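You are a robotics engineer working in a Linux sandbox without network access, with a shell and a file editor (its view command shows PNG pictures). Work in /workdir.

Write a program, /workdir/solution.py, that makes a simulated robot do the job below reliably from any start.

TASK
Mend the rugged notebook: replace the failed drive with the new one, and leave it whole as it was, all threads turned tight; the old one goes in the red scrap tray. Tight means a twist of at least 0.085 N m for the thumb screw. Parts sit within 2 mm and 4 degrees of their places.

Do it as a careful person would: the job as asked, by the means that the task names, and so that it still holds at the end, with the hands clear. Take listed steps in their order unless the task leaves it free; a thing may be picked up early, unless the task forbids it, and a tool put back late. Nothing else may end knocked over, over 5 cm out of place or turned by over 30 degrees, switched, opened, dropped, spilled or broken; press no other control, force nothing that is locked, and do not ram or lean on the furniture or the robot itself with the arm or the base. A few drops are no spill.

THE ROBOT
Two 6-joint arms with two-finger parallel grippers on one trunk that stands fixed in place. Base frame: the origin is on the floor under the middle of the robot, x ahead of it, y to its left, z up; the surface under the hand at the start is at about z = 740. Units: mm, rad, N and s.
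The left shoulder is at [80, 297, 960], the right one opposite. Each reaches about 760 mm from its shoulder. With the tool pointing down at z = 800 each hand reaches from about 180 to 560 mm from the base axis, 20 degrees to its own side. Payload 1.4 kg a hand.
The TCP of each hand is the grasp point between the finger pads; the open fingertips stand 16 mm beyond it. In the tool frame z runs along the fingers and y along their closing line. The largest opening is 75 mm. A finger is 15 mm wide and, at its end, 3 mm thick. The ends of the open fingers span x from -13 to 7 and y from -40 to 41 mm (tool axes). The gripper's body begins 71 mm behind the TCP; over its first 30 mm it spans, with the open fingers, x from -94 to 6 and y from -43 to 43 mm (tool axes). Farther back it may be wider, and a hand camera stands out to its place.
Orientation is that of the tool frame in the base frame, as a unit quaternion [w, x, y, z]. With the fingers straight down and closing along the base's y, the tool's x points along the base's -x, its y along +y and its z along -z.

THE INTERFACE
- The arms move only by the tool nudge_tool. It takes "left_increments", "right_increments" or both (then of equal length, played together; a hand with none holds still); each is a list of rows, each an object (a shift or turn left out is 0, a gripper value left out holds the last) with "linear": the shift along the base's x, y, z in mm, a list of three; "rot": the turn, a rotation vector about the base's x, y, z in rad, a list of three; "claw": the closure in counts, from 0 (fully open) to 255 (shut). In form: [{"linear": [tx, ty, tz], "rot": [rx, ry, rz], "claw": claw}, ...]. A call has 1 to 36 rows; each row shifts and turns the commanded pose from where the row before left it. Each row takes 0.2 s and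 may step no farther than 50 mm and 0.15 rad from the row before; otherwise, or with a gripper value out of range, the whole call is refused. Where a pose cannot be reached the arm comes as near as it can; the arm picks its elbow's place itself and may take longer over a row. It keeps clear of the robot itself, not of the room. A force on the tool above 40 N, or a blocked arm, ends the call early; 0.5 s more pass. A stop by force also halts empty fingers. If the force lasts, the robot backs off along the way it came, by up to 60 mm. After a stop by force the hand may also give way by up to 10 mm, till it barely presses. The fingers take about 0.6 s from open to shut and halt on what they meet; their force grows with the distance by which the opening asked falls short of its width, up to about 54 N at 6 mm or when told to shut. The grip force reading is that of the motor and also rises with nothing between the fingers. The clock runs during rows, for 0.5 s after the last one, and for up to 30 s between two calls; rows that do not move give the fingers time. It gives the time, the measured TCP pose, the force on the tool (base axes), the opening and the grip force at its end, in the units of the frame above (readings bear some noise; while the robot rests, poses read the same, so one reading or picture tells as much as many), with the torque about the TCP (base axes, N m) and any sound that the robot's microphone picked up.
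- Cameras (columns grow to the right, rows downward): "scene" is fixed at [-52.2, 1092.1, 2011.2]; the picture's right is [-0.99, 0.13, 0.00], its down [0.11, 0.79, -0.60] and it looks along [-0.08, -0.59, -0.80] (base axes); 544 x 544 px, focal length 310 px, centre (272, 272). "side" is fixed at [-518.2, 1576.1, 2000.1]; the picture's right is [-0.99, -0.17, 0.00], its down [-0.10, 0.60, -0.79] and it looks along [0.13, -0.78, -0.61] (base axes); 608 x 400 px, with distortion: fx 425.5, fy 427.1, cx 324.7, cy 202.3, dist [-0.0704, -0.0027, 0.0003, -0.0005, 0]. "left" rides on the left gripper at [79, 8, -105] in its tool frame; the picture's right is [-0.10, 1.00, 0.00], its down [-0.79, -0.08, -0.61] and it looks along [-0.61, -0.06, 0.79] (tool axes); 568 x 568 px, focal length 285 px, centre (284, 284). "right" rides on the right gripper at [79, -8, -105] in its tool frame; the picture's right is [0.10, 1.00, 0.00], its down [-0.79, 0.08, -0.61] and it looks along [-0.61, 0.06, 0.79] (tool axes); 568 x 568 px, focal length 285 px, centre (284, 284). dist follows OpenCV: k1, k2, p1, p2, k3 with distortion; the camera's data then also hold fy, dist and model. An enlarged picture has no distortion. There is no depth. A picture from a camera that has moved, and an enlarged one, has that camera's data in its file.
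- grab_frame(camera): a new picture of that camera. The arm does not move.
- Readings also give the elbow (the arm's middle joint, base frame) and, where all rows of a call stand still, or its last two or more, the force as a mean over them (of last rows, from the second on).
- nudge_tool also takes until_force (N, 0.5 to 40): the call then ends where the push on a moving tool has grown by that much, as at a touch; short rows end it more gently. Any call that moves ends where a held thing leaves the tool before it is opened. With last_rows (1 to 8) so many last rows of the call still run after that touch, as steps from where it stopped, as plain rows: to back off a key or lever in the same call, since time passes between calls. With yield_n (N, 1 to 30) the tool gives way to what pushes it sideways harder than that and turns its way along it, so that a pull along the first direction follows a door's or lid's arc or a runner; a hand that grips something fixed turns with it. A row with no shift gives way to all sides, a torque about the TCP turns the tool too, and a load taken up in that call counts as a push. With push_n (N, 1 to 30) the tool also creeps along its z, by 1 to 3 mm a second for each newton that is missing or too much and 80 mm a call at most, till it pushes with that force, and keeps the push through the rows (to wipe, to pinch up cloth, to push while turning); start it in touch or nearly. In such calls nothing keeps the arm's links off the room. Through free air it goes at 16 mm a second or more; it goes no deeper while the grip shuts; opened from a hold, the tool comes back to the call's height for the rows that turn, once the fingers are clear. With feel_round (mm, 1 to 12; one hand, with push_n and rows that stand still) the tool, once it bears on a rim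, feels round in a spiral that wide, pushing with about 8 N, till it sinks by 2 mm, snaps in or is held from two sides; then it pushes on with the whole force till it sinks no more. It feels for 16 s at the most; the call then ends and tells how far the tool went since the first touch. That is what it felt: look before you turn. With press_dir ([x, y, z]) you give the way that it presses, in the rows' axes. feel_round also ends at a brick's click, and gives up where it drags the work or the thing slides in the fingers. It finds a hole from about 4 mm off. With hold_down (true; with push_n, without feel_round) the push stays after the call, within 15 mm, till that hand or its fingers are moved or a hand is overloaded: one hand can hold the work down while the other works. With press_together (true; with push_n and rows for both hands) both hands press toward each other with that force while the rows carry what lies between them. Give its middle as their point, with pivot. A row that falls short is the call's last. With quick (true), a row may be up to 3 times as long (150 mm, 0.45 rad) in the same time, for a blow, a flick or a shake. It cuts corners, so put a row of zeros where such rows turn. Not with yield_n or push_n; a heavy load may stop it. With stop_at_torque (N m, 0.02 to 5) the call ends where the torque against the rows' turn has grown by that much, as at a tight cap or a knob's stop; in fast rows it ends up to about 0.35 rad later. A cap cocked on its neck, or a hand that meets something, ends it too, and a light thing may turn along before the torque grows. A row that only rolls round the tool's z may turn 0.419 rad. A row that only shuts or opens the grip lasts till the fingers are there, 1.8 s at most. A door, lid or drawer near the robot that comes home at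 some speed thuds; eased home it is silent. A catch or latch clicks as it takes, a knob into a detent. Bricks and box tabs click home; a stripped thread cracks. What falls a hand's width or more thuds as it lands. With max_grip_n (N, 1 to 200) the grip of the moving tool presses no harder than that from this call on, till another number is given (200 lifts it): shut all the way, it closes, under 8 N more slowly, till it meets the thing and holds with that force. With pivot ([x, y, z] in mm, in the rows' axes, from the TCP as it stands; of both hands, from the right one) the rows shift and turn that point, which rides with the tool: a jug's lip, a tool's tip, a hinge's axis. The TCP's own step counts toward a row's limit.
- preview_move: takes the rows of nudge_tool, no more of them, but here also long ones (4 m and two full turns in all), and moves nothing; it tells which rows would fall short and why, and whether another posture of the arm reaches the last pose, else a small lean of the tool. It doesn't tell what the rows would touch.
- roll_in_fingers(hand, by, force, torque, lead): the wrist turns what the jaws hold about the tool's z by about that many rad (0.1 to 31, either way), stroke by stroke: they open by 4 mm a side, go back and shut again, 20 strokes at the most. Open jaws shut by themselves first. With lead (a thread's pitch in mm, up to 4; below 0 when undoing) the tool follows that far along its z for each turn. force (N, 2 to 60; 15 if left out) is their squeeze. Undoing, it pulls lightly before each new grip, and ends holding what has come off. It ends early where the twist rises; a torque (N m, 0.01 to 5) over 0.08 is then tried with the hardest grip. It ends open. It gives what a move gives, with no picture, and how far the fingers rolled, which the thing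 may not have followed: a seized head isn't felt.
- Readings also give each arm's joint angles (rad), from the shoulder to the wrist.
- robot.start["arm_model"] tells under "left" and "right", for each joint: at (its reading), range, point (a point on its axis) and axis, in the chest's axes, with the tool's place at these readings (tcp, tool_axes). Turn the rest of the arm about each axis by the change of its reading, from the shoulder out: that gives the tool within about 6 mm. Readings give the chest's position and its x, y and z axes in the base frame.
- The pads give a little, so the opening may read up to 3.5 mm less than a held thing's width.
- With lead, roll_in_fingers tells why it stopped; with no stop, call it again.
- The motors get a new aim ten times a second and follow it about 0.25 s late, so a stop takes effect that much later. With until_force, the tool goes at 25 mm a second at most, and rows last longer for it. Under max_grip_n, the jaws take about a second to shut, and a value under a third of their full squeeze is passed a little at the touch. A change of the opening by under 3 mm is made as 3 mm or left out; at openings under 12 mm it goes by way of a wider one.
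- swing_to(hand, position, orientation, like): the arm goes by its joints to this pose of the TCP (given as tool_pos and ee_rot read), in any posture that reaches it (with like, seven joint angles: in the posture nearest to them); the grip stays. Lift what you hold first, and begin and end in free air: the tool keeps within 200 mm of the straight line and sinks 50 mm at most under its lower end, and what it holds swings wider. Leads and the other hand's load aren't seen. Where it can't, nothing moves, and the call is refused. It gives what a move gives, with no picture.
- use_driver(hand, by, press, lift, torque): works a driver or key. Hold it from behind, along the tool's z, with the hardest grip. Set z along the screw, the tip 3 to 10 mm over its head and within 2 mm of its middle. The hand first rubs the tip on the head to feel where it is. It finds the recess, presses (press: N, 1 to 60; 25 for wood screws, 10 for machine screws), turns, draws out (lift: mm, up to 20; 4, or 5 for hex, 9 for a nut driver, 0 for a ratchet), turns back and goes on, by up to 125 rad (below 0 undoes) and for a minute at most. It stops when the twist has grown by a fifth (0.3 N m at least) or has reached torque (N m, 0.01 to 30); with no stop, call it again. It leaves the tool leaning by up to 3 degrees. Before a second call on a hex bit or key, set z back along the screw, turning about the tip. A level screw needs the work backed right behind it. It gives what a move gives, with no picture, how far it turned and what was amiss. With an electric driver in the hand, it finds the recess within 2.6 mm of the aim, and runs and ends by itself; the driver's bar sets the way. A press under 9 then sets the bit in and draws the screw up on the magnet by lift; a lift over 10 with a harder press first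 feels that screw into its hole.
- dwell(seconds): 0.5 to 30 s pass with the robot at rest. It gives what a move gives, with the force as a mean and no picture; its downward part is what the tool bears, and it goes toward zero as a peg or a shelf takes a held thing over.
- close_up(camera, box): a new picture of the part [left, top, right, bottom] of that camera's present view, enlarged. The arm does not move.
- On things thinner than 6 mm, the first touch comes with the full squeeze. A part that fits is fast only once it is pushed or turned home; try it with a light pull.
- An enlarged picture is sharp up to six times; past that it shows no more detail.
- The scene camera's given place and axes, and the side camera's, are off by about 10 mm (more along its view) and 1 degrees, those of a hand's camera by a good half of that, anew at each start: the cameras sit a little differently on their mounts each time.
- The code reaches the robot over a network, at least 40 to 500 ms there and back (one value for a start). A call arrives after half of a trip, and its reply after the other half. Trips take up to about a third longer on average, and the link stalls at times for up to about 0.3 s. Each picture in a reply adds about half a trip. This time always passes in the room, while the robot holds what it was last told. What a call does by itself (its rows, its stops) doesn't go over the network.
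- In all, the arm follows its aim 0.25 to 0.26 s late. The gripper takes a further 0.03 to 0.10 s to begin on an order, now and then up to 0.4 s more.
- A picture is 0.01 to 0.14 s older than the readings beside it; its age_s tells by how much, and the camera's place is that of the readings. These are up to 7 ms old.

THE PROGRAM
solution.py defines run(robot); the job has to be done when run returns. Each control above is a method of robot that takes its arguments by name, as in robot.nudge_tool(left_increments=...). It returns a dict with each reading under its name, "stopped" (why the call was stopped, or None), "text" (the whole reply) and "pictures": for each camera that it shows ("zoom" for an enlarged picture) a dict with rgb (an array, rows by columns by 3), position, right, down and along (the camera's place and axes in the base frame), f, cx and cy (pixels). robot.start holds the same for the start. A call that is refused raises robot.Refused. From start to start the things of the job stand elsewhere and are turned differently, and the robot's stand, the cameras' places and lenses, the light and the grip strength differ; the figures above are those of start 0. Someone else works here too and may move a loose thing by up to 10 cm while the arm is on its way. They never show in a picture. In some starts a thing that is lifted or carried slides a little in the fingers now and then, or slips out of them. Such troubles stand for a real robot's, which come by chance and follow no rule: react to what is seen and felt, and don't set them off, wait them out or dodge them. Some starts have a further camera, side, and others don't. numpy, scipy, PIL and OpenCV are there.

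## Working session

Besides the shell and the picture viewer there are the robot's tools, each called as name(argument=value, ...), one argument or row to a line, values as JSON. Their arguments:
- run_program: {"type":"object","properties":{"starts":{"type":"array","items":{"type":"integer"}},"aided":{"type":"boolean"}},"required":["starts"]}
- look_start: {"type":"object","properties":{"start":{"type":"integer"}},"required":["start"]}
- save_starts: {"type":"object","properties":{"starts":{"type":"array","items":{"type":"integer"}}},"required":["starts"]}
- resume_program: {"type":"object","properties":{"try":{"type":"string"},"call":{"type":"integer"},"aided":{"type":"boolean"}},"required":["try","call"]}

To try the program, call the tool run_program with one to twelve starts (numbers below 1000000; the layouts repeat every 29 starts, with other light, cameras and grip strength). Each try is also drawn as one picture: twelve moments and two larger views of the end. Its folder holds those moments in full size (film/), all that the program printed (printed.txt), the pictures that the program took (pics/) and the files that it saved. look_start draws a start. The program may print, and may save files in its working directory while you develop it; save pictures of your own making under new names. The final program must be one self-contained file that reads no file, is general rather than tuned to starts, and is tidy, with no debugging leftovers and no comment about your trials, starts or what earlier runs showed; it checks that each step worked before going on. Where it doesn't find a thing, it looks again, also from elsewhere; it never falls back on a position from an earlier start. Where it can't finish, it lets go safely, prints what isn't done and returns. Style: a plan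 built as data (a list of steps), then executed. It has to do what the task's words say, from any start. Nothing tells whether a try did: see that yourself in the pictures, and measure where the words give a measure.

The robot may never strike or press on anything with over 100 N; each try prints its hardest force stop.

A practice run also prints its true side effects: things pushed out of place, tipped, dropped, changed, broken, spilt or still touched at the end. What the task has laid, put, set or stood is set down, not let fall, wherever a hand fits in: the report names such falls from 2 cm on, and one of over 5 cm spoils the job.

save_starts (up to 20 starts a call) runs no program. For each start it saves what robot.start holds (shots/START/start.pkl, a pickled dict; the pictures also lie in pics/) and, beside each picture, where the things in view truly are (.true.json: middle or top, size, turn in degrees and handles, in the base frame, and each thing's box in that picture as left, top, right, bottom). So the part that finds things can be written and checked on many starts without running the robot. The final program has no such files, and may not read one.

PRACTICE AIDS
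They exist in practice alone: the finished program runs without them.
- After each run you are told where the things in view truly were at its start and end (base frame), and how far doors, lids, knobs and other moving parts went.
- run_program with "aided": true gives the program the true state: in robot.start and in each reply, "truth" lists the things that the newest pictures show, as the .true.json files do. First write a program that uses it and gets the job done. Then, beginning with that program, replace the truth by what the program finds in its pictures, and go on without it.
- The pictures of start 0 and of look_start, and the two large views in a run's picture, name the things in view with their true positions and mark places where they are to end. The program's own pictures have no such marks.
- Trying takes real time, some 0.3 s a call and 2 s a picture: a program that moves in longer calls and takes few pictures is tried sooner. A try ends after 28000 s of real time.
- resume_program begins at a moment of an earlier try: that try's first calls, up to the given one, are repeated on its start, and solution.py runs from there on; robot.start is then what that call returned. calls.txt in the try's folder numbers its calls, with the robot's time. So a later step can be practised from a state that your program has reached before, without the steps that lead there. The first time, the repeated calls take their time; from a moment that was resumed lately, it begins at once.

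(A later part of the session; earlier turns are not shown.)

run_program(
  starts=[0,2,3,4,5,6,7,8,9,13,17,20],
  aided=true,
)

```text
start 0: the program ran to its end; ended at 601 s after 326 calls; force stops 0; side effects: wl battery is still touched; picture: runs/033_start0/film.png
truly, at the start (base frame, mm): service cover middle [561.0, 215.0, 789.0], turned -90.0 degrees; drive middle [396.0, -91.0, 750.0], turned -44.0 degrees; clip-in battery middle [473.0, 215.0, 782.0], turned -90.0 degrees; thumb screw middle [611.0, 303.0, 786.0], turned -90.0 degrees; thumb screw middle [611.0, 127.0, 786.0], turned -90.0 degrees; red scrap tray top [639.0, -67.0, 744.0], turned -78.0 degrees; screw block middle [510.0, -50.0, 748.0], turned -90.0 degrees; steel thumb nut middle [381.0, -315.0, 757.0], turned 90.0 degrees; rugged notebook middle [535.0, 215.0, 771.0], turned -90.0 degrees; cooler clip middle [429.0, -315.0, 762.0], turned -90.0 degrees; steel thumb nut middle [381.0, -361.0, 757.0], turned 90.0 degrees; cooler clip middle [429.0, -360.0, 762.0], turned -90.0 degrees; parts block middle [405.0, -385.0, 746.0], turned -90.0 degrees; steel thumb nut middle [381.0, -407.0, 757.0], turned 90.0 degrees; beeper middle [429.0, -405.0, 754.0], turned -90.0 degrees; red scrap tray middle [639.0, -67.0, 752.0], turned -78.0 degrees
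truly, at the end (base frame, mm): service cover middle [561.0, 215.0, 789.0], turned -90.0 degrees; drive middle [396.0, -91.0, 750.0], turned -44.0 degrees; clip-in battery middle [473.0, 215.0, 787.0], turned -90.0 degrees; thumb screw middle [611.0, 127.0, 786.0], turned -90.0 degrees; red scrap tray top [639.0, -67.0, 744.0], turned -78.0 degrees; rugged notebook middle [535.0, 215.0, 771.0], turned -90.0 degrees; steel thumb nut middle [381.0, -407.0, 757.0], turned 90.0 degrees; steel thumb nut middle [381.0, -453.0, 757.0], turned 90.0 degrees; steel thumb nut middle [381.0, -361.0, 757.0], turned 90.0 degrees; beeper middle [429.0, -405.0, 754.0], turned -90.0 degrees; cooler clip middle [429.0, -360.0, 762.0], turned -90.0 degrees; parts block middle [405.0, -385.0, 746.0], turned -90.0 degrees; steel thumb nut middle [381.0, -315.0, 757.0], turned 90.0 degrees; cooler clip middle [429.0, -315.0, 762.0], turned -90.0 degrees; processor pad middle [400.0, -535.0, 746.0], turned -90.0 degrees; screw block middle [510.0, -50.0, 748.0], turned -90.0 degrees
ign 0.39 [ 0.28  0.04 -0.82 -0.04 -0.07  0.02]
[297] look notebook:0.91 cover:0.95 battery:0.90 right screw:1.00
[297]   offset [-0.11 -0.02 11.93  0.01 -0.07 -0.07] [11.88 11.92 11.97 12.  ]
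[299] look notebook:0.93 cover:0.88 battery:0.90 right screw:0.72
[299]   offset [ 0.07 -0.12  4.36 -0.01 -0.27 -0.06] [4.26 4.22 4.61 4.57]
[301] look notebook:0.83 cover:0.91 battery:0.86 right screw:1.00
[303]   align 0.39 [ 0.19  0.13 -0.85 -0.07 -0.14  0.07]
[305] look notebook:0.90 cover:0.86 battery:0.87 right screw:1.00
[305]   offset [-0.12 -0.02 12.61  0.12 -0.1  -0.13] [12.36 12.78 12.49 12.91]
[307] look notebook:0.86 cover:0.87 battery:0.88 right screw:1.00
[307]   offset [ 0.02 -0.05  3.86  0.14 -0.24 -0.1 ] [3.49 4.   3.79 4.31]
[309] look notebook:0.93 cover:0.93 battery:0.85 right screw:1.00
[315]   align 0.79 [ 0.73  0.05 -0.14 -0.1  -0.09 -0.03]
[317] look notebook:0.91 cover:0.93 battery:0.91 right screw:1.00
[317]   offset [-0.08  0.07 11.57 -0.11  0.17 -0.29] [11.85 11.44 11.63 11.23]
[319] look notebook:0.87 cover:0.91 battery:0.89 right screw:0.83
[319]   offset [ 0.05 -0.06  3.48 -0.05 -0.03 -0.13] [3.56 3.36 3.6  3.41]
[321] look notebook:0.91 cover:0.94 battery:0.88 right screw:1.00
[322]   align 0.29 [-0.01 -0.06  0.43  0.05 -0.15 -0.14]
[324] look notebook:0.91 cover:0.90 battery:0.89 right screw:1.00
[324]   offset [-0.11 -0.01 11.73 -0.06  0.04 -0.2 ] [11.86 11.63 11.81 11.58]
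[326] look notebook:0.90 cover:0.90 battery:0.88 right screw:0.94
[326]   offset [ 0.04  0.05  4.22  0.04 -0.14 -0.02] [4.08 4.24 4.25 4.41]
the battery doesn't go into its seat
[326] == mark trouble326
[326] #### FAILED 17 fit the battery cpu 22.60 time 600.10 [('service cover', [561.0, 215.0, 789.0], -90.0, 0), ('drive', [396.0, -91.0, 750.0], -44.0, 0), ('clip-in battery', [473.0, 215.0, 787.0], -90.0, 0), ('rugged notebook', [535.0, 215.0, 771.0], -90.0, 0)]
[326] == mark 17
Traceback (most recent call last):
  File "solution.py", line 1413, in run
    try: main(job)
         ~~~~^^^^^
  File "solution.py", line 1405, in main
    steps(job,0,2); steps(job,17); steps(job,8,9); steps(job,10,11)
                    ~~~~~^^^^^^^^
  File "solution.py", line 1403, in steps
    for k,(text,action,*args) in list(enumerate(PLAN))[first:stop]: step(job,k,text,action,*args)
                                                                    ~~~~^^^^^^^^^^^^^^^^^^^^^^^^^
  File "solution.py", line 1401, in step
    assert ok
           ^^
AssertionError

[326] == mark end

start 2: the program ran to its end; ended at 480 s after 343 calls; force stops 0; side effects: wl battery is still touched; picture: runs/033_start2/film.png
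truly, at the start (base frame, mm): service cover middle [511.0, 115.0, 789.0], turned -90.0 degrees; drive middle [334.0, -162.0, 750.0], turned -56.0 degrees; clip-in battery middle [423.0, 115.0, 782.0], turned -90.0 degrees; thumb screw middle [561.0, 203.0, 786.0], turned -90.0 degrees; thumb screw middle [561.0, 27.0, 786.0], turned -90.0 degrees; red scrap tray top [559.0, -190.0, 744.0], turned -90.0 degrees; screw block middle [460.0, -150.0, 748.0], turned -90.0 degrees; white precision screwdriver middle [330.0, 645.0, 747.0], turned -178.0 degrees; blue precision screwdriver middle [372.0, 645.0, 747.0], turned 4.0 degrees; red precision screwdriver middle [422.0, 645.0, 747.0], turned 4.0 degrees; red scrap tray middle [559.0, -190.0, 752.0], turned -90.0 degrees; rugged notebook middle [485.0, 115.0, 771.0], turned -90.0 degrees; yellow precision screwdriver middle [471.0, 645.0, 747.0], turned 2.0 degrees; cooler clip middle [379.0, -415.0, 762.0], turned -90.0 degrees; green precision screwdriver middle [319.0, 780.0, 747.0], turned -5.0 degrees; orange precision screwdriver middle [378.0, 780.0, 747.0], turned 177.0 degrees
truly, at the end (base frame, mm): service cover middle [511.0, 115.0, 789.0], turned -90.0 degrees; drive middle [334.0, -162.0, 750.0], turned -56.0 degrees; clip-in battery middle [423.0, 115.0, 788.0], turned -90.0 degrees; thumb screw middle [561.0, 27.0, 786.0], turned -90.0 degrees; red scrap tray top [559.0, -190.0, 744.0], turned -90.0 degrees; rugged notebook middle [485.0, 115.0, 771.0], turned -90.0 degrees; steel thumb nut middle [331.0, -415.0, 757.0], turned 90.0 degrees; cooler clip middle [379.0, -415.0, 762.0], turned -90.0 degrees; steel thumb nut middle [331.0, -461.0, 757.0], turned 90.0 degrees; cooler clip middle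 [379.0, -460.0, 762.0], turned -90.0 degrees; steel thumb nut middle [331.0, -507.0, 757.0], turned 90.0 degrees; parts block middle [355.0, -485.0, 746.0], turned -90.0 degrees; beeper middle [379.0, -505.0, 754.0], turned -90.0 degrees; steel thumb nut middle [331.0, -553.0, 757.0], turned 90.0 degrees; screw block middle [460.0, -150.0, 748.0], turned -90.0 degrees; notebook leaflet middle [734.0, 115.0, 873.0], turned -90.0 degrees
gn 0.55 [ 0.13 -0.39 -1.12 -0.03  0.27  0.11]
[318] look notebook:0.96 cover:0.89 battery:0.89 right screw:1.00
[318]   offset [-0.98 -0.59 14.96 -0.15  0.17 -0.14] [15.3  14.76 15.09 14.55]
[320] look notebook:0.77 cover:0.95 battery:0.82 right screw:0.79
[320]   offset [ 0.21  0.32  5.14 -0.12 -0.25 -0.08] [5.24 4.82 5.56 5.14]
[322] look notebook:0.93 cover:0.90 battery:0.90 right screw:1.00
[325]   align 0.64 [-0.46 -0.24  1.7  -0.05 -0.1   0.  ]
[327] look notebook:0.96 cover:0.88 battery:0.90 right screw:0.98
[327]   offset [-0.68 -0.51 14.79 -0.09 -0.02  0.06] [14.95 14.61 14.97 14.63]
[329] look notebook:0.80 cover:0.95 battery:0.81 right screw:0.95
[329]   offset [ 0.22  0.39  5.7  -0.17 -0.28 -0.16] [5.89 5.27 6.24 5.62]
[331] look notebook:0.96 cover:0.92 battery:0.88 right screw:1.00
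[332]   align 0.56 [ 0.45  0.16 -0.78  0.05 -0.07 -0.03]
[334] look notebook:0.90 cover:0.89 battery:0.80 right screw:1.00
[334]   offset [-0.03  0.38 12.76  0.11 -0.06 -0.01] [12.54 12.94 12.61 13.01]
[336] look notebook:0.80 cover:0.94 battery:0.82 right screw:0.84
[336]   offset [ 0.24  0.27  5.37 -0.05 -0.33 -0.02] [5.31 5.13 5.72 5.54]
[338] look notebook:0.94 cover:0.94 battery:0.89 right screw:1.00
[339]   align 0.48 [-0.24 -0.2  -0.24  0.05  0.32  0.01]
[341] look notebook:0.94 cover:0.89 battery:0.90 right screw:1.00
[341]   offset [-0.8  -0.25 14.59 -0.16  0.03 -0.14] [14.89 14.32 14.86 14.29]
[343] look notebook:0.80 cover:0.91 battery:0.82 right screw:0.95
[343]   offset [ 0.17  0.41  5.53 -0.14 -0.31 -0.08] [5.64 5.14 6.02 5.52]
the battery doesn't go into its seat
[343] == mark trouble343
[343] #### FAILED 17 fit the battery cpu 25.60 time 479.50 [('service cover', [511.0, 115.0, 789.0], -90.0, 0), ('drive', [334.0, -162.0, 750.0], -56.0, 0), ('clip-in battery', [423.0, 115.0, 788.0], -90.0, 0), ('rugged notebook', [485.0, 115.0, 771.0], -90.0, 0)]
[343] == mark 17
Traceback (most recent call last):
  File "solution.py", line 1413, in run
    try: main(job)
         ~~~~^^^^^
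  File "solution.py", line 1405, in main
    steps(job,0,2); steps(job,17); steps(job,8,9); steps(job,10,11)
                    ~~~~~^^^^^^^^
  File "solution.py", line 1403, in steps
    for k,(text,action,*args) in list(enumerate(PLAN))[first:stop]: step(job,k,text,action,*args)
                                                                    ~~~~^^^^^^^^^^^^^^^^^^^^^^^^^
  File "solution.py", line 1401, in step
    assert ok
           ^^
AssertionError

[343] == mark end

start 3: the program ran to its end; ended at 558 s after 314 calls; force stops 0; side effects: wl battery is still touched; picture: runs/033_start3/film.png
truly, at the start (base frame, mm): service cover middle [511.0, 165.0, 789.0], turned -90.0 degrees; drive middle [346.0, -85.0, 750.0], turned -114.0 degrees; clip-in battery middle [423.0, 165.0, 782.0], turned -90.0 degrees; thumb screw middle [561.0, 253.0, 786.0], turned -90.0 degrees; thumb screw middle [561.0, 77.0, 786.0], turned -90.0 degrees; red scrap tray top [561.0, -163.0, 744.0], turned -86.0 degrees; rugged notebook middle [485.0, 165.0, 771.0], turned -90.0 degrees; screw block middle [460.0, -100.0, 748.0], turned -90.0 degrees; steel thumb nut middle [331.0, -365.0, 757.0], turned 90.0 degrees; cooler clip middle [379.0, -365.0, 762.0], turned -90.0 degrees; red scrap tray middle [561.0, -163.0, 752.0], turned -86.0 degrees; steel thumb nut middle [331.0, -411.0, 757.0], turned 90.0 degrees; cooler clip middle [379.0, -410.0, 762.0], turned -90.0 degrees; parts block middle [355.0, -435.0, 746.0], turned -90.0 degrees; beeper middle [379.0, -455.0, 754.0], turned -90.0 degrees; notebook leaflet middle [724.0, 187.0, 873.0], turned -89.0 degrees
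truly, at the end (base frame, mm): service cover middle [511.0, 165.0, 789.0], turned -90.0 degrees; drive middle [346.0, -85.0, 750.0], turned -114.0 degrees; clip-in battery middle [423.0, 165.0, 787.0], turned -90.0 degrees; thumb screw middle [561.0, 77.0, 786.0], turned -90.0 degrees; red scrap tray top [561.0, -163.0, 744.0], turned -86.0 degrees; rugged notebook middle [485.0, 165.0, 771.0], turned -90.0 degrees; steel thumb nut middle [331.0, -411.0, 757.0], turned 90.0 degrees; cooler clip middle [379.0, -410.0, 762.0], turned -90.0 degrees; steel thumb nut middle [331.0, -457.0, 757.0], turned 90.0 degrees; steel thumb nut middle [331.0, -365.0, 757.0], turned 90.0 degrees; cooler clip middle [379.0, -365.0, 762.0], turned -90.0 degrees; beeper middle [379.0, -455.0, 754.0], turned -90.0 degrees; parts block middle [355.0, -435.0, 746.0], turned -90.0 degrees; steel thumb nut middle [331.0, -503.0, 757.0], turned 90.0 degrees; screw block middle [460.0, -100.0, 748.0], turned -90.0 degrees; processor pad middle [350.0, -585.0, 746.0], turned -90.0 degrees
   align 0.22 [ 0.08 -0.13  0.3  -0.06  0.02 -0.06]
[292] look notebook:0.96 cover:0.94 battery:0.86 right screw:1.00
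[292]   offset [-0.58 -0.57 14.54 -0.16  0.13 -0.11] [14.89 14.31 14.73 14.14]
[294] look notebook:0.83 cover:0.93 battery:0.82 right screw:0.84
[294]   offset [ 0.16  0.11  4.82 -0.09  0.18  0.11] [5.06 4.75 4.84 4.52]
[296] look notebook:0.95 cover:0.98 battery:0.90 right screw:1.00
[296]   align 0.59 [-0.23 -0.09 -1.94 -0.04  0.12  0.02]
[298] look notebook:0.92 cover:0.95 battery:0.80 right screw:1.00
[298]   offset [ 0.37 -0.06 13.11 -0.06  0.03 -0.01] [13.23 13.01 13.19 12.97]
[300] look notebook:0.84 cover:0.96 battery:0.81 right screw:0.84
[300]   offset [0.2  0.07 5.   0.   0.14 0.04] [5.06 5.07 4.89 4.9 ]
[302] look notebook:0.95 cover:0.97 battery:0.90 right screw:1.00
[303]   align 0.32 [-0.41 -0.03  0.65 -0.12 -0.43 -0.02]
[305] look notebook:0.91 cover:0.94 battery:0.81 right screw:1.00
[305]   offset [-0.    0.15 12.33  0.01  0.18  0.09] [12.4  12.44 12.17 12.21]
[307] look notebook:0.83 cover:0.96 battery:0.81 right screw:0.89
[307]   offset [ 0.18  0.05  4.99 -0.11 -0.15  0.12] [5.12 4.73 5.31 4.92]
[309] look notebook:0.93 cover:0.97 battery:0.87 right screw:1.00
[310]   align 0.67 [ 0.18 -0.24  2.24 -0.01 -0.13  0.05]
[312] look notebook:0.95 cover:0.91 battery:0.83 right screw:0.89
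[312]   offset [-0.61  0.34 13.52  0.02  0.2   0.05] [13.57 13.65 13.32 13.4 ]
[314] look notebook:0.83 cover:0.97 battery:0.85 right screw:0.84
[314]   offset [ 0.15  0.09  4.87 -0.11 -0.21  0.11] [4.98 4.56 5.25 4.83]
the battery doesn't go into its seat
[314] == mark trouble314
[314] #### FAILED 17 fit the battery cpu 24.05 time 557.70 [('service cover', [511.0, 165.0, 789.0], -90.0, 0), ('drive', [346.0, -85.0, 750.0], -114.0, 0), ('clip-in battery', [423.0, 165.0, 787.0], -90.0, 0), ('rugged notebook', [485.0, 165.0, 771.0], -90.0, 0)]
[314] == mark 17
Traceback (most recent call last):
  File "solution.py", line 1413, in run
    try: main(job)
         ~~~~^^^^^
  File "solution.py", line 1405, in main
    steps(job,0,2); steps(job,17); steps(job,8,9); steps(job,10,11)
                    ~~~~~^^^^^^^^
  File "solution.py", line 1403, in steps
    for k,(text,action,*args) in list(enumerate(PLAN))[first:stop]: step(job,k,text,action,*args)
                                                                    ~~~~^^^^^^^^^^^^^^^^^^^^^^^^^
  File "solution.py", line 1401, in step
    assert ok
           ^^
AssertionError

[314] == mark end

start 4: the program ran to its end; ended at 501 s after 315 calls; force stops 0; side effects: wl battery is still touched; picture: runs/033_start4/film.png
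truly, at the start (base frame, mm): service cover middle [561.0, 215.0, 789.0], turned -90.0 degrees; drive middle [376.0, -40.0, 750.0], turned 77.0 degrees; clip-in battery middle [473.0, 215.0, 782.0], turned -90.0 degrees; red scrap tray top [732.0, -58.0, 744.0], turned -87.0 degrees; screw block middle [510.0, -50.0, 748.0], turned -90.0 degrees; steel thumb nut middle [381.0, -315.0, 757.0], turned 90.0 degrees; white precision screwdriver middle [380.0, 745.0, 747.0], turned -178.0 degrees; cooler clip middle [429.0, -315.0, 762.0], turned -90.0 degrees; blue precision screwdriver middle [422.0, 745.0, 747.0], turned 4.0 degrees; steel thumb nut middle [381.0, -361.0, 757.0], turned 90.0 degrees; rugged notebook middle [535.0, 215.0, 771.0], turned -90.0 degrees; cooler clip middle [429.0, -360.0, 762.0], turned -90.0 degrees; red precision screwdriver middle [472.0, 745.0, 747.0], turned 4.0 degrees; parts block middle [405.0, -385.0, 746.0], turned -90.0 degrees
truly, at the end (base frame, mm): service cover middle [561.0, 215.0, 789.0], turned -90.0 degrees; drive middle [376.0, -40.0, 750.0], turned 77.0 degrees; clip-in battery middle [473.0, 215.0, 787.0], turned -90.0 degrees; thumb screw middle [611.0, 127.0, 786.0], turned -90.0 degrees; red scrap tray top [732.0, -58.0, 744.0], turned -87.0 degrees; rugged notebook middle [535.0, 215.0, 771.0], turned -90.0 degrees; steel thumb nut middle [381.0, -407.0, 757.0], turned 90.0 degrees; steel thumb nut middle [381.0, -453.0, 757.0], turned 90.0 degrees; steel thumb nut middle [381.0, -361.0, 757.0], turned 90.0 degrees; beeper middle [429.0, -405.0, 754.0], turned -90.0 degrees; cooler clip middle [429.0, -360.0, 762.0], turned -90.0 degrees; parts block middle [405.0, -385.0, 746.0], turned -90.0 degrees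; steel thumb nut middle [381.0, -315.0, 757.0], turned 90.0 degrees; cooler clip middle [429.0, -315.0, 762.0], turned -90.0 degrees; processor pad middle [400.0, -535.0, 746.0], turned -90.0 degrees; screw block middle [510.0, -50.0, 748.0], turned -90.0 degrees
lign 0.65 [ 0.65 -0.07 -1.55 -0.06  0.33  0.11]
[287] look notebook:0.89 cover:0.94 battery:0.88 right screw:0.90
[287]   offset [-0.6  -0.65 13.17 -0.13 -0.02 -0.01] [13.4  12.92 13.43 12.94]
[289] look notebook:0.74 cover:0.74 battery:0.87 right screw:0.75
[289]   offset [ 0.1  -0.11  4.5  -0.05 -0.18  0.06] [4.51 4.34 4.73 4.56]
[291] look notebook:0.87 cover:0.88 battery:0.85 right screw:1.00
[293]   align 0.43 [ 0.33 -0.07 -1.23  0.    0.1   0.04]
[295] look notebook:0.86 cover:0.88 battery:0.89 right screw:0.85
[295]   offset [-0.01  0.12 12.94 -0.01  0.01 -0.06] [12.97 12.92 12.96 12.92]
[297] look notebook:0.77 cover:0.82 battery:0.89 right screw:0.85
[297]   offset [ 0.09  0.    4.22 -0.06 -0.24  0.16] [4.22 4.   4.52 4.3 ]
[299] look notebook:0.87 cover:0.88 battery:0.85 right screw:1.00
[305]   align 1.00 [ 0.96  0.16 -1.68  0.14  0.16  0.03]
[307] look notebook:0.87 cover:0.86 battery:0.89 right screw:0.85
[307]   offset [ 0.08  0.17 12.71  0.05 -0.2  -0.07] [12.53 12.71 12.78 12.97]
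[309] look notebook:0.73 cover:0.84 battery:0.85 right screw:0.75
[309]   offset [ 0.17  0.04  4.23 -0.01 -0.28  0.  ] [4.12 4.08 4.47 4.43]
[311] look notebook:0.89 cover:0.90 battery:0.90 right screw:1.00
[311]   align 0.42 [ 0.35 -0.1  -0.47 -0.02 -0.04  0.04]
[313] look notebook:0.83 cover:0.90 battery:0.89 right screw:0.85
[313]   offset [-0.    0.09 12.73 -0.02 -0.19 -0.01] [12.68 12.6  12.92 12.84]
[315] look notebook:0.76 cover:0.84 battery:0.83 right screw:0.75
[315]   offset [ 0.13 -0.03  4.52 -0.04 -0.27  0.11] [4.48 4.32 4.81 4.66]
the battery doesn't go into its seat
[315] == mark trouble315
[315] #### FAILED 17 fit the battery cpu 23.01 time 500.50 [('service cover', [561.0, 215.0, 789.0], -90.0, 0), ('drive', [376.0, -40.0, 750.0], 77.0, 0), ('clip-in battery', [473.0, 215.0, 787.0], -90.0, 0), ('rugged notebook', [535.0, 215.0, 771.0], -90.0, 0)]
[315] == mark 17
Traceback (most recent call last):
  File "solution.py", line 1413, in run
    try: main(job)
         ~~~~^^^^^
  File "solution.py", line 1405, in main
    steps(job,0,2); steps(job,17); steps(job,8,9); steps(job,10,11)
                    ~~~~~^^^^^^^^
  File "solution.py", line 1403, in steps
    for k,(text,action,*args) in list(enumerate(PLAN))[first:stop]: step(job,k,text,action,*args)
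                                                                    ~~~~^^^^^^^^^^^^^^^^^^^^^^^^^
  File "solution.py", line 1401, in step
    assert ok
           ^^
AssertionError

[315] == mark end

start 5: the program ran to its end; ended at 452 s after 295 calls; force stops 0; side effects: wl battery is still touched; picture: runs/033_start5/film.png
truly, at the start (base frame, mm): service cover middle [461.0, 165.0, 789.0], turned -90.0 degrees; drive middle [295.0, -132.0, 750.0], turned 125.0 degrees; clip-in battery middle [373.0, 165.0, 782.0], turned -90.0 degrees; thumb screw middle [511.0, 253.0, 786.0], turned -90.0 degrees; thumb screw middle [511.0, 77.0, 786.0], turned -90.0 degrees; red scrap tray top [585.0, -131.0, 744.0], turned -91.0 degrees; rugged notebook middle [435.0, 165.0, 771.0], turned -90.0 degrees; screw block middle [410.0, -100.0, 748.0], turned -90.0 degrees; notebook leaflet middle [679.0, 224.0, 873.0], turned -91.0 degrees; steel thumb nut middle [281.0, -365.0, 757.0], turned 90.0 degrees; cooler clip middle [329.0, -365.0, 762.0], turned -90.0 degrees; steel thumb nut middle [281.0, -411.0, 757.0], turned 90.0 degrees; cooler clip middle [329.0, -410.0, 762.0], turned -90.0 degrees; red scrap tray middle [585.0, -131.0, 752.0], turned -91.0 degrees; parts block middle [305.0, -435.0, 746.0], turned -90.0 degrees
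truly, at the end (base frame, mm): service cover middle [461.0, 165.0, 789.0], turned -90.0 degrees; drive middle [295.0, -132.0, 750.0], turned 125.0 degrees; clip-in battery middle [373.0, 165.0, 787.0], turned -90.0 degrees; thumb screw middle [511.0, 77.0, 786.0], turned -90.0 degrees; red scrap tray top [585.0, -131.0, 744.0], turned -91.0 degrees; rugged notebook middle [435.0, 165.0, 771.0], turned -90.0 degrees; cooler clip middle [329.0, -410.0, 762.0], turned -90.0 degrees; cooler clip middle [329.0, -365.0, 762.0], turned -90.0 degrees; steel thumb nut middle [281.0, -411.0, 757.0], turned 90.0 degrees; beeper middle [329.0, -455.0, 754.0], turned -90.0 degrees; steel thumb nut middle [281.0, -457.0, 757.0], turned 90.0 degrees; steel thumb nut middle [281.0, -365.0, 757.0], turned 90.0 degrees; parts block middle [305.0, -435.0, 746.0], turned -90.0 degrees; steel thumb nut middle [281.0, -503.0, 757.0], turned 90.0 degrees; screw block middle [410.0, -100.0, 748.0], turned -90.0 degrees; mainboard middle [485.0, -445.0, 769.0], turned -90.0 degrees
set [-0.36  0.4  13.61 -0.01 -0.01  0.3 ] [13.62 13.58 13.64 13.6 ]
[268] look notebook:0.79 cover:0.96 battery:0.86 right screw:1.00
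[268]   offset [ 0.02 -0.05  4.29 -0.16 -0.29  0.18] [4.45 3.87 4.8  4.23]
[270] look notebook:0.87 cover:0.97 battery:0.91 right screw:1.00
[272]   align 0.53 [ 0.19  0.07  0.81  0.07 -0.16 -0.21]
[273] look notebook:0.84 cover:0.97 battery:0.90 right screw:1.00
[273]   align 0.54 [ 0.22  0.11  0.84  0.07 -0.16 -0.2 ]
[275] look notebook:0.88 cover:0.95 battery:0.94 right screw:1.00
[275]   offset [ 0.51  0.53 13.44  0.02 -0.23  0.04] [13.3  13.37 13.58 13.65]
[277] look notebook:0.82 cover:0.96 battery:0.91 right screw:0.95
[277]   offset [ 0.01 -0.1   4.54 -0.09 -0.03  0.03] [4.7  4.36 4.74 4.4 ]
[279] look notebook:0.87 cover:0.93 battery:0.92 right screw:1.00
[279]   align 0.50 [ 0.   -0.25  0.76 -0.18 -0.37 -0.04]
[281] look notebook:0.90 cover:0.97 battery:0.93 right screw:1.00
[281]   offset [-0.45  0.5  13.88  0.02  0.03  0.02] [13.86 13.92 13.82 13.89]
[283] look notebook:0.83 cover:0.97 battery:0.88 right screw:1.00
[283]   offset [ 0.02 -0.04  3.91 -0.09 -0.17  0.09] [3.99 3.67 4.2  3.89]
[285] look notebook:0.83 cover:0.95 battery:0.93 right screw:1.00
[291]   align 0.60 [ 0.47 -0.02 -1.53  0.08  0.02 -0.01]
[293] look notebook:0.87 cover:0.97 battery:0.90 right screw:1.00
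[293]   offset [-0.44  0.58 13.48 -0.03 -0.13 -0.02] [13.47 13.38 13.64 13.55]
[295] look notebook:0.78 cover:0.97 battery:0.91 right screw:1.00
[295]   offset [ 0.02 -0.09  4.39 -0.11 -0.09  0.17] [4.54 4.15 4.65 4.26]
the battery doesn't go into its seat
[295] == mark trouble295
[295] #### FAILED 17 fit the battery cpu 23.07 time 451.50 [('service cover', [461.0, 165.0, 789.0], -90.0, 0), ('drive', [295.0, -132.0, 750.0], 125.0, 0), ('clip-in battery', [373.0, 165.0, 787.0], -90.0, 0), ('rugged notebook', [435.0, 165.0, 771.0], -90.0, 0)]
[295] == mark 17
Traceback (most recent call last):
  File "solution.py", line 1413, in run
    try: main(job)
         ~~~~^^^^^
  File "solution.py", line 1405, in main
    steps(job,0,2); steps(job,17); steps(job,8,9); steps(job,10,11)
                    ~~~~~^^^^^^^^
  File "solution.py", line 1403, in steps
    for k,(text,action,*args) in list(enumerate(PLAN))[first:stop]: step(job,k,text,action,*args)
                                                                    ~~~~^^^^^^^^^^^^^^^^^^^^^^^^^
  File "solution.py", line 1401, in step
    assert ok
           ^^
AssertionError

[295] == mark end

start 6: the program ran to its end; ended at 416 s after 302 calls; force stops 0; side effects: wl battery is still touched; picture: runs/033_start6/film.png
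truly, at the start (base frame, mm): service cover middle [461.0, 165.0, 789.0], turned -90.0 degrees; drive middle [299.0, -145.0, 750.0], turned 43.0 degrees; clip-in battery middle [373.0, 165.0, 782.0], turned -90.0 degrees; thumb screw middle [511.0, 253.0, 786.0], turned -90.0 degrees; thumb screw middle [511.0, 77.0, 786.0], turned -90.0 degrees; red scrap tray top [515.0, -141.0, 744.0], turned -90.0 degrees; rugged notebook middle [435.0, 165.0, 771.0], turned -90.0 degrees; screw block middle [410.0, -100.0, 748.0], turned -90.0 degrees; steel thumb nut middle [281.0, -365.0, 757.0], turned 90.0 degrees; cooler clip middle [329.0, -365.0, 762.0], turned -90.0 degrees; red scrap tray middle [515.0, -141.0, 752.0], turned -90.0 degrees; steel thumb nut middle [281.0, -411.0, 757.0], turned 90.0 degrees; cooler clip middle [329.0, -410.0, 762.0], turned -90.0 degrees; notebook leaflet middle [687.0, 177.0, 873.0], turned -91.0 degrees; parts block middle [305.0, -435.0, 746.0], turned -90.0 degrees; steel thumb nut middle [281.0, -457.0, 757.0], turned 90.0 degrees
truly, at the end (base frame, mm): service cover middle [461.0, 165.0, 789.0], turned -90.0 degrees; drive middle [299.0, -145.0, 750.0], turned 43.0 degrees; clip-in battery middle [373.0, 165.0, 787.0], turned -90.0 degrees; thumb screw middle [511.0, 77.0, 786.0], turned -90.0 degrees; red scrap tray top [515.0, -141.0, 744.0], turned -90.0 degrees; rugged notebook middle [435.0, 165.0, 771.0], turned -90.0 degrees; cooler clip middle [329.0, -410.0, 762.0], turned -90.0 degrees; cooler clip middle [329.0, -365.0, 762.0], turned -90.0 degrees; steel thumb nut middle [281.0, -411.0, 757.0], turned 90.0 degrees; beeper middle [329.0, -455.0, 754.0], turned -90.0 degrees; steel thumb nut middle [281.0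, -365.0, 757.0], turned 90.0 degrees; steel thumb nut middle [281.0, -457.0, 757.0], turned 90.0 degrees; parts block middle [305.0, -435.0, 746.0], turned -90.0 degrees; steel thumb nut middle [281.0, -503.0, 757.0], turned 90.0 degrees; mainboard middle [485.0, -445.0, 769.0], turned -90.0 degrees; screw block middle [410.0, -100.0, 748.0], turned -90.0 degrees
ign 0.29 [-0.15 -0.08 -0.23  0.07  0.18  0.03]
[276] look notebook:0.65 cover:0.97 battery:0.92 right screw:1.00
[276]   offset [ 0.87 -0.22 13.43 -0.09 -0.18 -0.03] [13.5  13.18 13.74 13.41]
[278] look notebook:0.76 cover:0.97 battery:0.81 right screw:1.00
[278]   offset [ 0.22  0.08  4.56 -0.09 -0.14  0.1 ] [4.66 4.33 4.84 4.51]
[280] look notebook:0.70 cover:0.97 battery:0.91 right screw:1.00
[282]   align 0.26 [ 0.04 -0.18  0.2  -0.05 -0.13  0.03]
[284] look notebook:0.49 cover:0.95 battery:0.90 right screw:1.00
[284]   offset [ 0.19  0.04 13.12 -0.04  0.03  0.09] [13.2  13.06 13.16 13.02]
[286] look notebook:0.74 cover:0.96 battery:0.86 right screw:0.98
[286]   offset [ 0.2   0.07  4.96 -0.    0.03  0.1 ] [4.98 4.98 4.94 4.94]
[288] look notebook:0.66 cover:0.96 battery:0.90 right screw:1.00
[288]   align 0.49 [ 0.42 -0.29 -1.12  0.06  0.23 -0.07]
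[290] look notebook:0.64 cover:0.97 battery:0.86 right screw:1.00
[290]   offset [ 0.07  0.07 12.89  0.18  0.02 -0.09] [12.58 13.22 12.55 13.19]
[292] look notebook:0.81 cover:0.97 battery:0.80 right screw:1.00
[292]   offset [ 0.24  0.07  4.27  0.12 -0.1  -0.07] [4.   4.44 4.13 4.57]
[294] look notebook:0.63 cover:0.93 battery:0.91 right screw:1.00
[298]   align 0.48 [ 0.11  0.31 -1.45 -0.01  0.04 -0.01]
[300] look notebook:0.50 cover:0.97 battery:0.87 right screw:1.00
[300]   offset [ 0.11  0.28 12.48 -0.05  0.06 -0.1 ] [12.6  12.41 12.52 12.34]
[302] look notebook:0.73 cover:0.97 battery:0.83 right screw:1.00
[302]   offset [ 0.23  0.08  5.03 -0.05  0.08  0.09] [5.16 4.97 5.05 4.87]
the battery doesn't go into its seat
[302] == mark trouble302
[302] #### FAILED 17 fit the battery cpu 22.93 time 415.90 [('service cover', [461.0, 165.0, 789.0], -90.0, 0), ('drive', [299.0, -145.0, 750.0], 43.0, 0), ('clip-in battery', [373.0, 165.0, 787.0], -90.0, 0), ('rugged notebook', [435.0, 165.0, 771.0], -90.0, 0)]
[302] == mark 17
Traceback (most recent call last):
  File "solution.py", line 1413, in run
    try: main(job)
         ~~~~^^^^^
  File "solution.py", line 1405, in main
    steps(job,0,2); steps(job,17); steps(job,8,9); steps(job,10,11)
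                    ~~~~~^^^^^^^^
  File "solution.py", line 1403, in steps
    for k,(text,action,*args) in list(enumerate(PLAN))[first:stop]: step(job,k,text,action,*args)
                                                                    ~~~~^^^^^^^^^^^^^^^^^^^^^^^^^
  File "solution.py", line 1401, in step
    assert ok
           ^^
AssertionError

[302] == mark end

start 7: the program ran to its end; ended at 428 s after 301 calls; force stops 0; side effects: wl battery is still touched; picture: runs/033_start7/film.png
truly, at the start (base frame, mm): service cover middle [461.0, 165.0, 789.0], turned -90.0 degrees; drive middle [293.0, -140.0, 750.0], turned -137.0 degrees; clip-in battery middle [373.0, 165.0, 782.0], turned -90.0 degrees; thumb screw middle [511.0, 253.0, 786.0], turned -90.0 degrees; thumb screw middle [511.0, 77.0, 786.0], turned -90.0 degrees; red scrap tray top [523.0, -141.0, 744.0], turned -91.0 degrees; rugged notebook middle [435.0, 165.0, 771.0], turned -90.0 degrees; screw block middle [410.0, -100.0, 748.0], turned -90.0 degrees; red scrap tray middle [523.0, -141.0, 752.0], turned -91.0 degrees; steel thumb nut middle [281.0, -365.0, 757.0], turned 90.0 degrees; cooler clip middle [329.0, -365.0, 762.0], turned -90.0 degrees; notebook leaflet middle [688.0, 113.0, 873.0], turned -91.0 degrees; steel thumb nut middle [281.0, -411.0, 757.0], turned 90.0 degrees; cooler clip middle [329.0, -410.0, 762.0], turned -90.0 degrees; parts block middle [305.0, -435.0, 746.0], turned -90.0 degrees; steel thumb nut middle [281.0, -457.0, 757.0], turned 90.0 degrees
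truly, at the end (base frame, mm): service cover middle [461.0, 165.0, 789.0], turned -90.0 degrees; drive middle [293.0, -140.0, 750.0], turned -137.0 degrees; clip-in battery middle [373.0, 165.0, 787.0], turned -90.0 degrees; thumb screw middle [511.0, 77.0, 786.0], turned -90.0 degrees; red scrap tray top [523.0, -141.0, 744.0], turned -91.0 degrees; rugged notebook middle [435.0, 165.0, 771.0], turned -90.0 degrees; cooler clip middle [329.0, -410.0, 762.0], turned -90.0 degrees; cooler clip middle [329.0, -365.0, 762.0], turned -90.0 degrees; steel thumb nut middle [281.0, -411.0, 757.0], turned 90.0 degrees; beeper middle [329.0, -455.0, 754.0], turned -90.0 degrees; steel thumb nut middle [281.0, -457.0, 757.0], turned 90.0 degrees; steel thumb nut middle [281.0, -365.0, 757.0], turned 90.0 degrees; parts block middle [305.0, -435.0, 746.0], turned -90.0 degrees; steel thumb nut middle [281.0, -503.0, 757.0], turned 90.0 degrees; screw block middle [410.0, -100.0, 748.0], turned -90.0 degrees; mainboard middle [485.0, -445.0, 769.0], turned -90.0 degrees
[273]   align 0.57 [ 0.08 -0.47 -1.17 -0.01  0.1   0.02]
[275] look notebook:0.92 cover:0.95 battery:0.82 right screw:0.99
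[275]   offset [ 0.14  0.41 13.15  0.1   0.17  0.06] [13.03 13.42 12.82 13.2 ]
[277] look notebook:0.90 cover:0.94 battery:0.82 right screw:0.85
[277]   offset [ 0.3   0.35  4.94  0.01 -0.08  0.05] [4.88 4.92 4.98 5.03]
[279] look notebook:0.97 cover:0.92 battery:0.86 right screw:1.00
[282]   align 0.48 [ 0.12 -0.24  0.52 -0.11 -0.32 -0.03]
[284] look notebook:0.89 cover:0.96 battery:0.84 right screw:1.00
[284]   offset [ 0.14  0.41 12.82  0.01  0.02  0.04] [12.8  12.85 12.78 12.82]
[286] look notebook:0.83 cover:0.97 battery:0.82 right screw:1.00
[286]   offset [0.31 0.43 5.19 0.07 0.01 0.06] [5.07 5.32 5.06 5.31]
[288] look notebook:0.91 cover:0.92 battery:0.86 right screw:0.91
[289]   align 0.48 [ 0.21 -0.21 -1.52 -0.    0.03 -0.03]
[291] look notebook:0.86 cover:0.92 battery:0.82 right screw:1.00
[291]   offset [ 0.25  0.51 12.99  0.09 -0.03  0.06] [12.82 13.13 12.86 13.17]
[293] look notebook:0.89 cover:0.96 battery:0.78 right screw:0.95
[293]   offset [0.29 0.36 4.86 0.09 0.05 0.17] [4.71 5.04 4.65 4.98]
[295] look notebook:0.93 cover:0.96 battery:0.87 right screw:1.00
[297]   align 0.31 [-0.28 -0.02 -0.54 -0.   -0.02  0.06]
[299] look notebook:0.91 cover:0.96 battery:0.82 right screw:1.00
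[299]   offset [ 0.69  0.02 13.24 -0.11 -0.2   0.05] [13.35 12.96 13.6  13.21]
[301] look notebook:0.84 cover:0.97 battery:0.85 right screw:0.85
[301]   offset [ 0.29  0.51  4.91  0.08 -0.05  0.08] [4.75 5.03 4.81 5.09]
the battery doesn't go into its seat
[301] == mark trouble301
[301] #### FAILED 17 fit the battery cpu 23.79 time 427.70 [('service cover', [461.0, 165.0, 789.0], -90.0, 0), ('drive', [293.0, -140.0, 750.0], -137.0, 0), ('clip-in battery', [373.0, 165.0, 787.0], -90.0, 1), ('rugged notebook', [435.0, 165.0, 771.0], -90.0, 0)]
[301] == mark 17
Traceback (most recent call last):
  File "solution.py", line 1413, in run
    try: main(job)
         ~~~~^^^^^
  File "solution.py", line 1405, in main
    steps(job,0,2); steps(job,17); steps(job,8,9); steps(job,10,11)
                    ~~~~~^^^^^^^^
  File "solution.py", line 1403, in steps
    for k,(text,action,*args) in list(enumerate(PLAN))[first:stop]: step(job,k,text,action,*args)
                                                                    ~~~~^^^^^^^^^^^^^^^^^^^^^^^^^
  File "solution.py", line 1401, in step
    assert ok
           ^^
AssertionError

[301] == mark end

start 8: the program ran to its end; ended at 468 s after 315 calls; force stops 0; side effects: wl battery is still touched; picture: runs/033_start8/film.png
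truly, at the start (base frame, mm): service cover middle [461.0, 165.0, 789.0], turned -90.0 degrees; drive middle [288.0, -136.0, 750.0], turned -50.0 degrees; clip-in battery middle [373.0, 165.0, 782.0], turned -90.0 degrees; thumb screw middle [511.0, 253.0, 786.0], turned -90.0 degrees; thumb screw middle [511.0, 77.0, 786.0], turned -90.0 degrees; red scrap tray top [505.0, -156.0, 744.0], turned -87.0 degrees; screw block middle [410.0, -100.0, 748.0], turned -90.0 degrees; white precision screwdriver middle [280.0, 695.0, 747.0], turned -178.0 degrees; blue precision screwdriver middle [322.0, 695.0, 747.0], turned 4.0 degrees; red precision screwdriver middle [372.0, 695.0, 747.0], turned 4.0 degrees; red scrap tray middle [505.0, -156.0, 752.0], turned -87.0 degrees; yellow precision screwdriver middle [421.0, 695.0, 747.0], turned 2.0 degrees; rugged notebook middle [435.0, 165.0, 771.0], turned -90.0 degrees; steel thumb nut middle [281.0, -365.0, 757.0], turned 90.0 degrees; cooler clip middle [329.0, -365.0, 762.0], turned -90.0 degrees; cooler clip middle [329.0, -410.0, 762.0], turned -90.0 degrees
truly, at the end (base frame, mm): service cover middle [461.0, 165.0, 789.0], turned -90.0 degrees; drive middle [288.0, -136.0, 750.0], turned -50.0 degrees; clip-in battery middle [373.0, 165.0, 788.0], turned -90.0 degrees; thumb screw middle [511.0, 77.0, 786.0], turned -90.0 degrees; red scrap tray top [505.0, -156.0, 744.0], turned -87.0 degrees; rugged notebook middle [435.0, 165.0, 771.0], turned -90.0 degrees; cooler clip middle [329.0, -410.0, 762.0], turned -90.0 degrees; cooler clip middle [329.0, -365.0, 762.0], turned -90.0 degrees; beeper middle [329.0, -455.0, 754.0], turned -90.0 degrees; steel thumb nut middle [281.0, -411.0, 757.0], turned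 90.0 degrees; steel thumb nut middle [281.0, -457.0, 757.0], turned 90.0 degrees; steel thumb nut middle [281.0, -365.0, 757.0], turned 90.0 degrees; parts block middle [305.0, -435.0, 746.0], turned -90.0 degrees; steel thumb nut middle [281.0, -503.0, 757.0], turned 90.0 degrees; screw block middle [410.0, -100.0, 748.0], turned -90.0 degrees; mainboard middle [485.0, -445.0, 769.0], turned -90.0 degrees
gn 0.64 [-0.26  0.51  0.65  0.08  0.01  0.04]
[283] look notebook:0.87 cover:0.94 battery:0.81 right screw:1.00
[283]   offset [ 0.15  0.51 13.01  0.05 -0.27 -0.04] [12.79 12.98 13.13 13.33]
[285] look notebook:0.84 cover:0.96 battery:0.77 right screw:1.00
[285]   offset [ 0.26  0.37  5.26  0.04 -0.29  0.05] [5.07 5.2  5.43 5.56]
[287] look notebook:0.87 cover:0.96 battery:0.89 right screw:1.00
[293]   align 0.70 [ 0.7  -0.11 -0.7  -0.28  0.17 -0.08]
[295] look notebook:0.89 cover:0.93 battery:0.86 right screw:1.00
[295]   offset [-1.42 -0.61 15.31 -0.13 -0.03 -0.08] [15.54 15.05 15.57 15.09]
[297] look notebook:0.80 cover:0.97 battery:0.82 right screw:0.85
[297]   offset [ 0.21  0.58  4.91 -0.24 -0.3  -0.07] [5.21 4.33 5.59 4.72]
[299] look notebook:0.96 cover:0.97 battery:0.90 right screw:1.00
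[299]   align 0.27 [ 0.15 -0.06 -0.85  0.21  0.21  0.03]
[301] look notebook:0.87 cover:0.97 battery:0.83 right screw:1.00
[301]   offset [-0.54 -0.07 14.53 -0.03 -0.04  0.15] [14.58 14.46 14.63 14.5 ]
[303] look notebook:0.78 cover:0.95 battery:0.76 right screw:0.90
[303]   offset [ 0.17  0.32  5.02  0.04 -0.15  0.17] [4.89 5.02 5.07 5.21]
[305] look notebook:0.96 cover:0.95 battery:0.90 right screw:1.00
[311]   align 1.43 [ 1.13 -0.25  0.87 -0.46 -0.26 -0.03]
[313] look notebook:0.86 cover:0.97 battery:0.85 right screw:1.00
[313]   offset [-1.45 -0.28 15.33 -0.15  0.33 -0.03] [15.76 15.21 15.34 14.8 ]
[315] look notebook:0.83 cover:0.97 battery:0.79 right screw:0.85
[315]   offset [ 0.21  0.48  5.31 -0.23 -0.29  0.  ] [5.6  4.76 5.96 5.12]
the battery doesn't go into its seat
[315] == mark trouble315
[315] #### FAILED 17 fit the battery cpu 23.49 time 468.10 [('service cover', [461.0, 165.0, 789.0], -90.0, 0), ('drive', [288.0, -136.0, 750.0], -50.0, 0), ('clip-in battery', [373.0, 165.0, 788.0], -90.0, 0), ('rugged notebook', [435.0, 165.0, 771.0], -90.0, 0)]
[315] == mark 17
Traceback (most recent call last):
  File "solution.py", line 1413, in run
    try: main(job)
         ~~~~^^^^^
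  File "solution.py", line 1405, in main
    steps(job,0,2); steps(job,17); steps(job,8,9); steps(job,10,11)
                    ~~~~~^^^^^^^^
  File "solution.py", line 1403, in steps
    for k,(text,action,*args) in list(enumerate(PLAN))[first:stop]: step(job,k,text,action,*args)
                                                                    ~~~~^^^^^^^^^^^^^^^^^^^^^^^^^
  File "solution.py", line 1401, in step
    assert ok
           ^^
AssertionError

[315] == mark end

start 9: the program ran to its end; ended at 592 s after 357 calls; force stops 0; side effects: wl battery is still touched; picture: runs/033_start9/film.png
truly, at the start (base frame, mm): service cover middle [511.0, 115.0, 789.0], turned -90.0 degrees; drive middle [347.0, -133.0, 750.0], turned -144.0 degrees; clip-in battery middle [423.0, 115.0, 782.0], turned -90.0 degrees; thumb screw middle [561.0, 27.0, 786.0], turned -90.0 degrees; red scrap tray top [563.0, -167.0, 744.0], turned -93.0 degrees; white precision screwdriver middle [330.0, 645.0, 747.0], turned -178.0 degrees; blue precision screwdriver middle [372.0, 645.0, 747.0], turned 4.0 degrees; red precision screwdriver middle [422.0, 645.0, 747.0], turned 4.0 degrees; screw block middle [460.0, -150.0, 748.0], turned -90.0 degrees; yellow precision screwdriver middle [471.0, 645.0, 747.0], turned 2.0 degrees; green precision screwdriver middle [319.0, 781.0, 747.0], turned -5.0 degrees; orange precision screwdriver middle [378.0, 780.0, 747.0], turned 177.0 degrees; black precision screwdriver middle [419.0, 781.0, 747.0], turned -5.0 degrees; steel thumb nut middle [331.0, -415.0, 757.0], turned 90.0 degrees; rugged notebook middle [485.0, 115.0, 771.0], turned -90.0 degrees; red scrap tray middle [563.0, -167.0, 752.0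], turned -93.0 degrees
truly, at the end (base frame, mm): service cover middle [511.0, 115.0, 789.0], turned -90.0 degrees; drive middle [347.0, -133.0, 750.0], turned -144.0 degrees; clip-in battery middle [423.0, 115.0, 788.0], turned -90.0 degrees; thumb screw middle [561.0, 27.0, 786.0], turned -90.0 degrees; red scrap tray top [563.0, -167.0, 744.0], turned -93.0 degrees; rugged notebook middle [485.0, 115.0, 771.0], turned -90.0 degrees; steel thumb nut middle [331.0, -415.0, 757.0], turned 90.0 degrees; cooler clip middle [379.0, -415.0, 762.0], turned -90.0 degrees; steel thumb nut middle [331.0, -461.0, 757.0], turned 90.0 degrees; cooler clip middle [379.0, -460.0, 762.0], turned -90.0 degrees; steel thumb nut middle [331.0, -507.0, 757.0], turned 90.0 degrees; parts block middle [355.0, -485.0, 746.0], turned -90.0 degrees; beeper middle [379.0, -505.0, 754.0], turned -90.0 degrees; steel thumb nut middle [331.0, -553.0, 757.0], turned 90.0 degrees; screw block middle [460.0, -150.0, 748.0], turned -90.0 degrees; mainboard middle [535.0, -495.0, 769.0], turned -90.0 degrees
n 0.42 [ 0.23 -0.07 -1.22  0.35  0.18 -0.06]
[332] look notebook:0.72 cover:0.95 battery:0.86 right screw:1.00
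[332]   offset [ 0.14  0.16 12.41 -0.08 -0.09  0.02] [12.51 12.22 12.62 12.33]
[334] look notebook:0.68 cover:0.93 battery:0.84 right screw:1.00
[334]   offset [ 0.21  0.16  5.38 -0.15 -0.33  0.02] [5.51 4.95 5.93 5.36]
[336] look notebook:0.79 cover:0.95 battery:0.90 right screw:1.00
[340]   align 0.47 [-0.17 -0.2   1.26  0.09  0.22 -0.02]
[342] look notebook:0.73 cover:0.96 battery:0.87 right screw:1.00
[342]   offset [-0.04  0.27 12.71 -0.1  -0.14  0.03] [12.82 12.47 13.   12.64]
[344] look notebook:0.72 cover:0.92 battery:0.77 right screw:1.00
[344]   offset [ 0.25  0.16  5.05 -0.11 -0.19  0.05] [5.17 4.76 5.41 5.  ]
[346] look notebook:0.82 cover:0.96 battery:0.91 right screw:1.00
[346]   align 0.38 [ 0.03 -0.32 -0.75  0.2   0.34 -0.04]
[348] look notebook:0.82 cover:0.96 battery:0.87 right screw:1.00
[348]   offset [-0.02  0.23 13.28 -0.09 -0.11  0.03] [13.39 13.06 13.53 13.21]
[350] look notebook:0.73 cover:0.96 battery:0.82 right screw:0.95
[350]   offset [ 0.21  0.16  4.88 -0.05 -0.08  0.04] [4.93 4.76 5.03 4.86]
[352] look notebook:0.92 cover:0.94 battery:0.90 right screw:1.00
[353]   align 0.66 [ 0.61 -0.13 -0.16  0.11 -0.09 -0.03]
[355] look notebook:0.72 cover:0.93 battery:0.87 right screw:1.00
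[355]   offset [-0.    0.28 12.96  0.03  0.07  0.04] [12.93 13.05 12.85 12.96]
[357] look notebook:0.73 cover:0.95 battery:0.85 right screw:1.00
[357]   offset [ 0.2   0.22  5.39 -0.13 -0.34  0.03] [5.47 5.01 5.9  5.44]
the battery doesn't go into its seat
[357] == mark trouble357
[357] #### FAILED 17 fit the battery cpu 24.10 time 591.40 [('service cover', [511.0, 115.0, 789.0], -90.0, 0), ('drive', [347.0, -133.0, 750.0], -144.0, 0), ('clip-in battery', [423.0, 115.0, 788.0], -90.0, 0), ('rugged notebook', [485.0, 115.0, 771.0], -90.0, 0)]
[357] == mark 17
Traceback (most recent call last):
  File "solution.py", line 1413, in run
    try: main(job)
         ~~~~^^^^^
  File "solution.py", line 1405, in main
    steps(job,0,2); steps(job,17); steps(job,8,9); steps(job,10,11)
                    ~~~~~^^^^^^^^
  File "solution.py", line 1403, in steps
    for k,(text,action,*args) in list(enumerate(PLAN))[first:stop]: step(job,k,text,action,*args)
                                                                    ~~~~^^^^^^^^^^^^^^^^^^^^^^^^^
  File "solution.py", line 1401, in step
    assert ok
           ^^
AssertionError

[357] == mark end

start 13: the program ran to its end; ended at 416 s after 281 calls; force stops 0; side effects: wl battery is still touched; picture: runs/033_start13/film.png
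truly, at the start (base frame, mm): service cover middle [411.0, 215.0, 789.0], turned -90.0 degrees; drive middle [237.0, -125.0, 750.0], turned 110.0 degrees; clip-in battery middle [323.0, 215.0, 782.0], turned -90.0 degrees; thumb screw middle [461.0, 303.0, 786.0], turned -90.0 degrees; thumb screw middle [461.0, 127.0, 786.0], turned -90.0 degrees; red scrap tray top [474.0, -65.0, 744.0], turned -86.0 degrees; rugged notebook middle [385.0, 215.0, 771.0], turned -90.0 degrees; screw block middle [360.0, -50.0, 748.0], turned -90.0 degrees; red scrap tray middle [474.0, -65.0, 752.0], turned -86.0 degrees; cooler clip middle [279.0, -315.0, 762.0], turned -90.0 degrees; steel thumb nut middle [231.0, -315.0, 757.0], turned 90.0 degrees; notebook leaflet middle [616.0, 317.0, 873.0], turned -90.0 degrees; cooler clip middle [279.0, -360.0, 762.0], turned -90.0 degrees; steel thumb nut middle [231.0, -361.0, 757.0], turned 90.0 degrees; parts block middle [255.0, -385.0, 746.0], turned -90.0 degrees; beeper middle [279.0, -405.0, 754.0], turned -90.0 degrees
truly, at the end (base frame, mm): service cover middle [411.0, 215.0, 789.0], turned -90.0 degrees; drive middle [237.0, -125.0, 750.0], turned 110.0 degrees; clip-in battery middle [323.0, 215.0, 786.0], turned -90.0 degrees; thumb screw middle [461.0, 127.0, 786.0], turned -90.0 degrees; red scrap tray top [474.0, -65.0, 744.0], turned -86.0 degrees; rugged notebook middle [385.0, 215.0, 771.0], turned -90.0 degrees; beeper middle [279.0, -405.0, 754.0], turned -90.0 degrees; cooler clip middle [279.0, -360.0, 762.0], turned -90.0 degrees; steel thumb nut middle [231.0, -407.0, 757.0], turned 90.0 degrees; steel thumb nut middle [231.0, -453.0, 757.0], turned 90.0 degrees; parts block middle [255.0, -385.0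, 746.0], turned -90.0 degrees; steel thumb nut middle [231.0, -361.0, 757.0], turned 90.0 degrees; cooler clip middle [279.0, -315.0, 762.0], turned -90.0 degrees; steel thumb nut middle [231.0, -315.0, 757.0], turned 90.0 degrees; mainboard middle [435.0, -395.0, 769.0], turned -90.0 degrees; processor pad middle [250.0, -535.0, 746.0], turned -90.0 degrees
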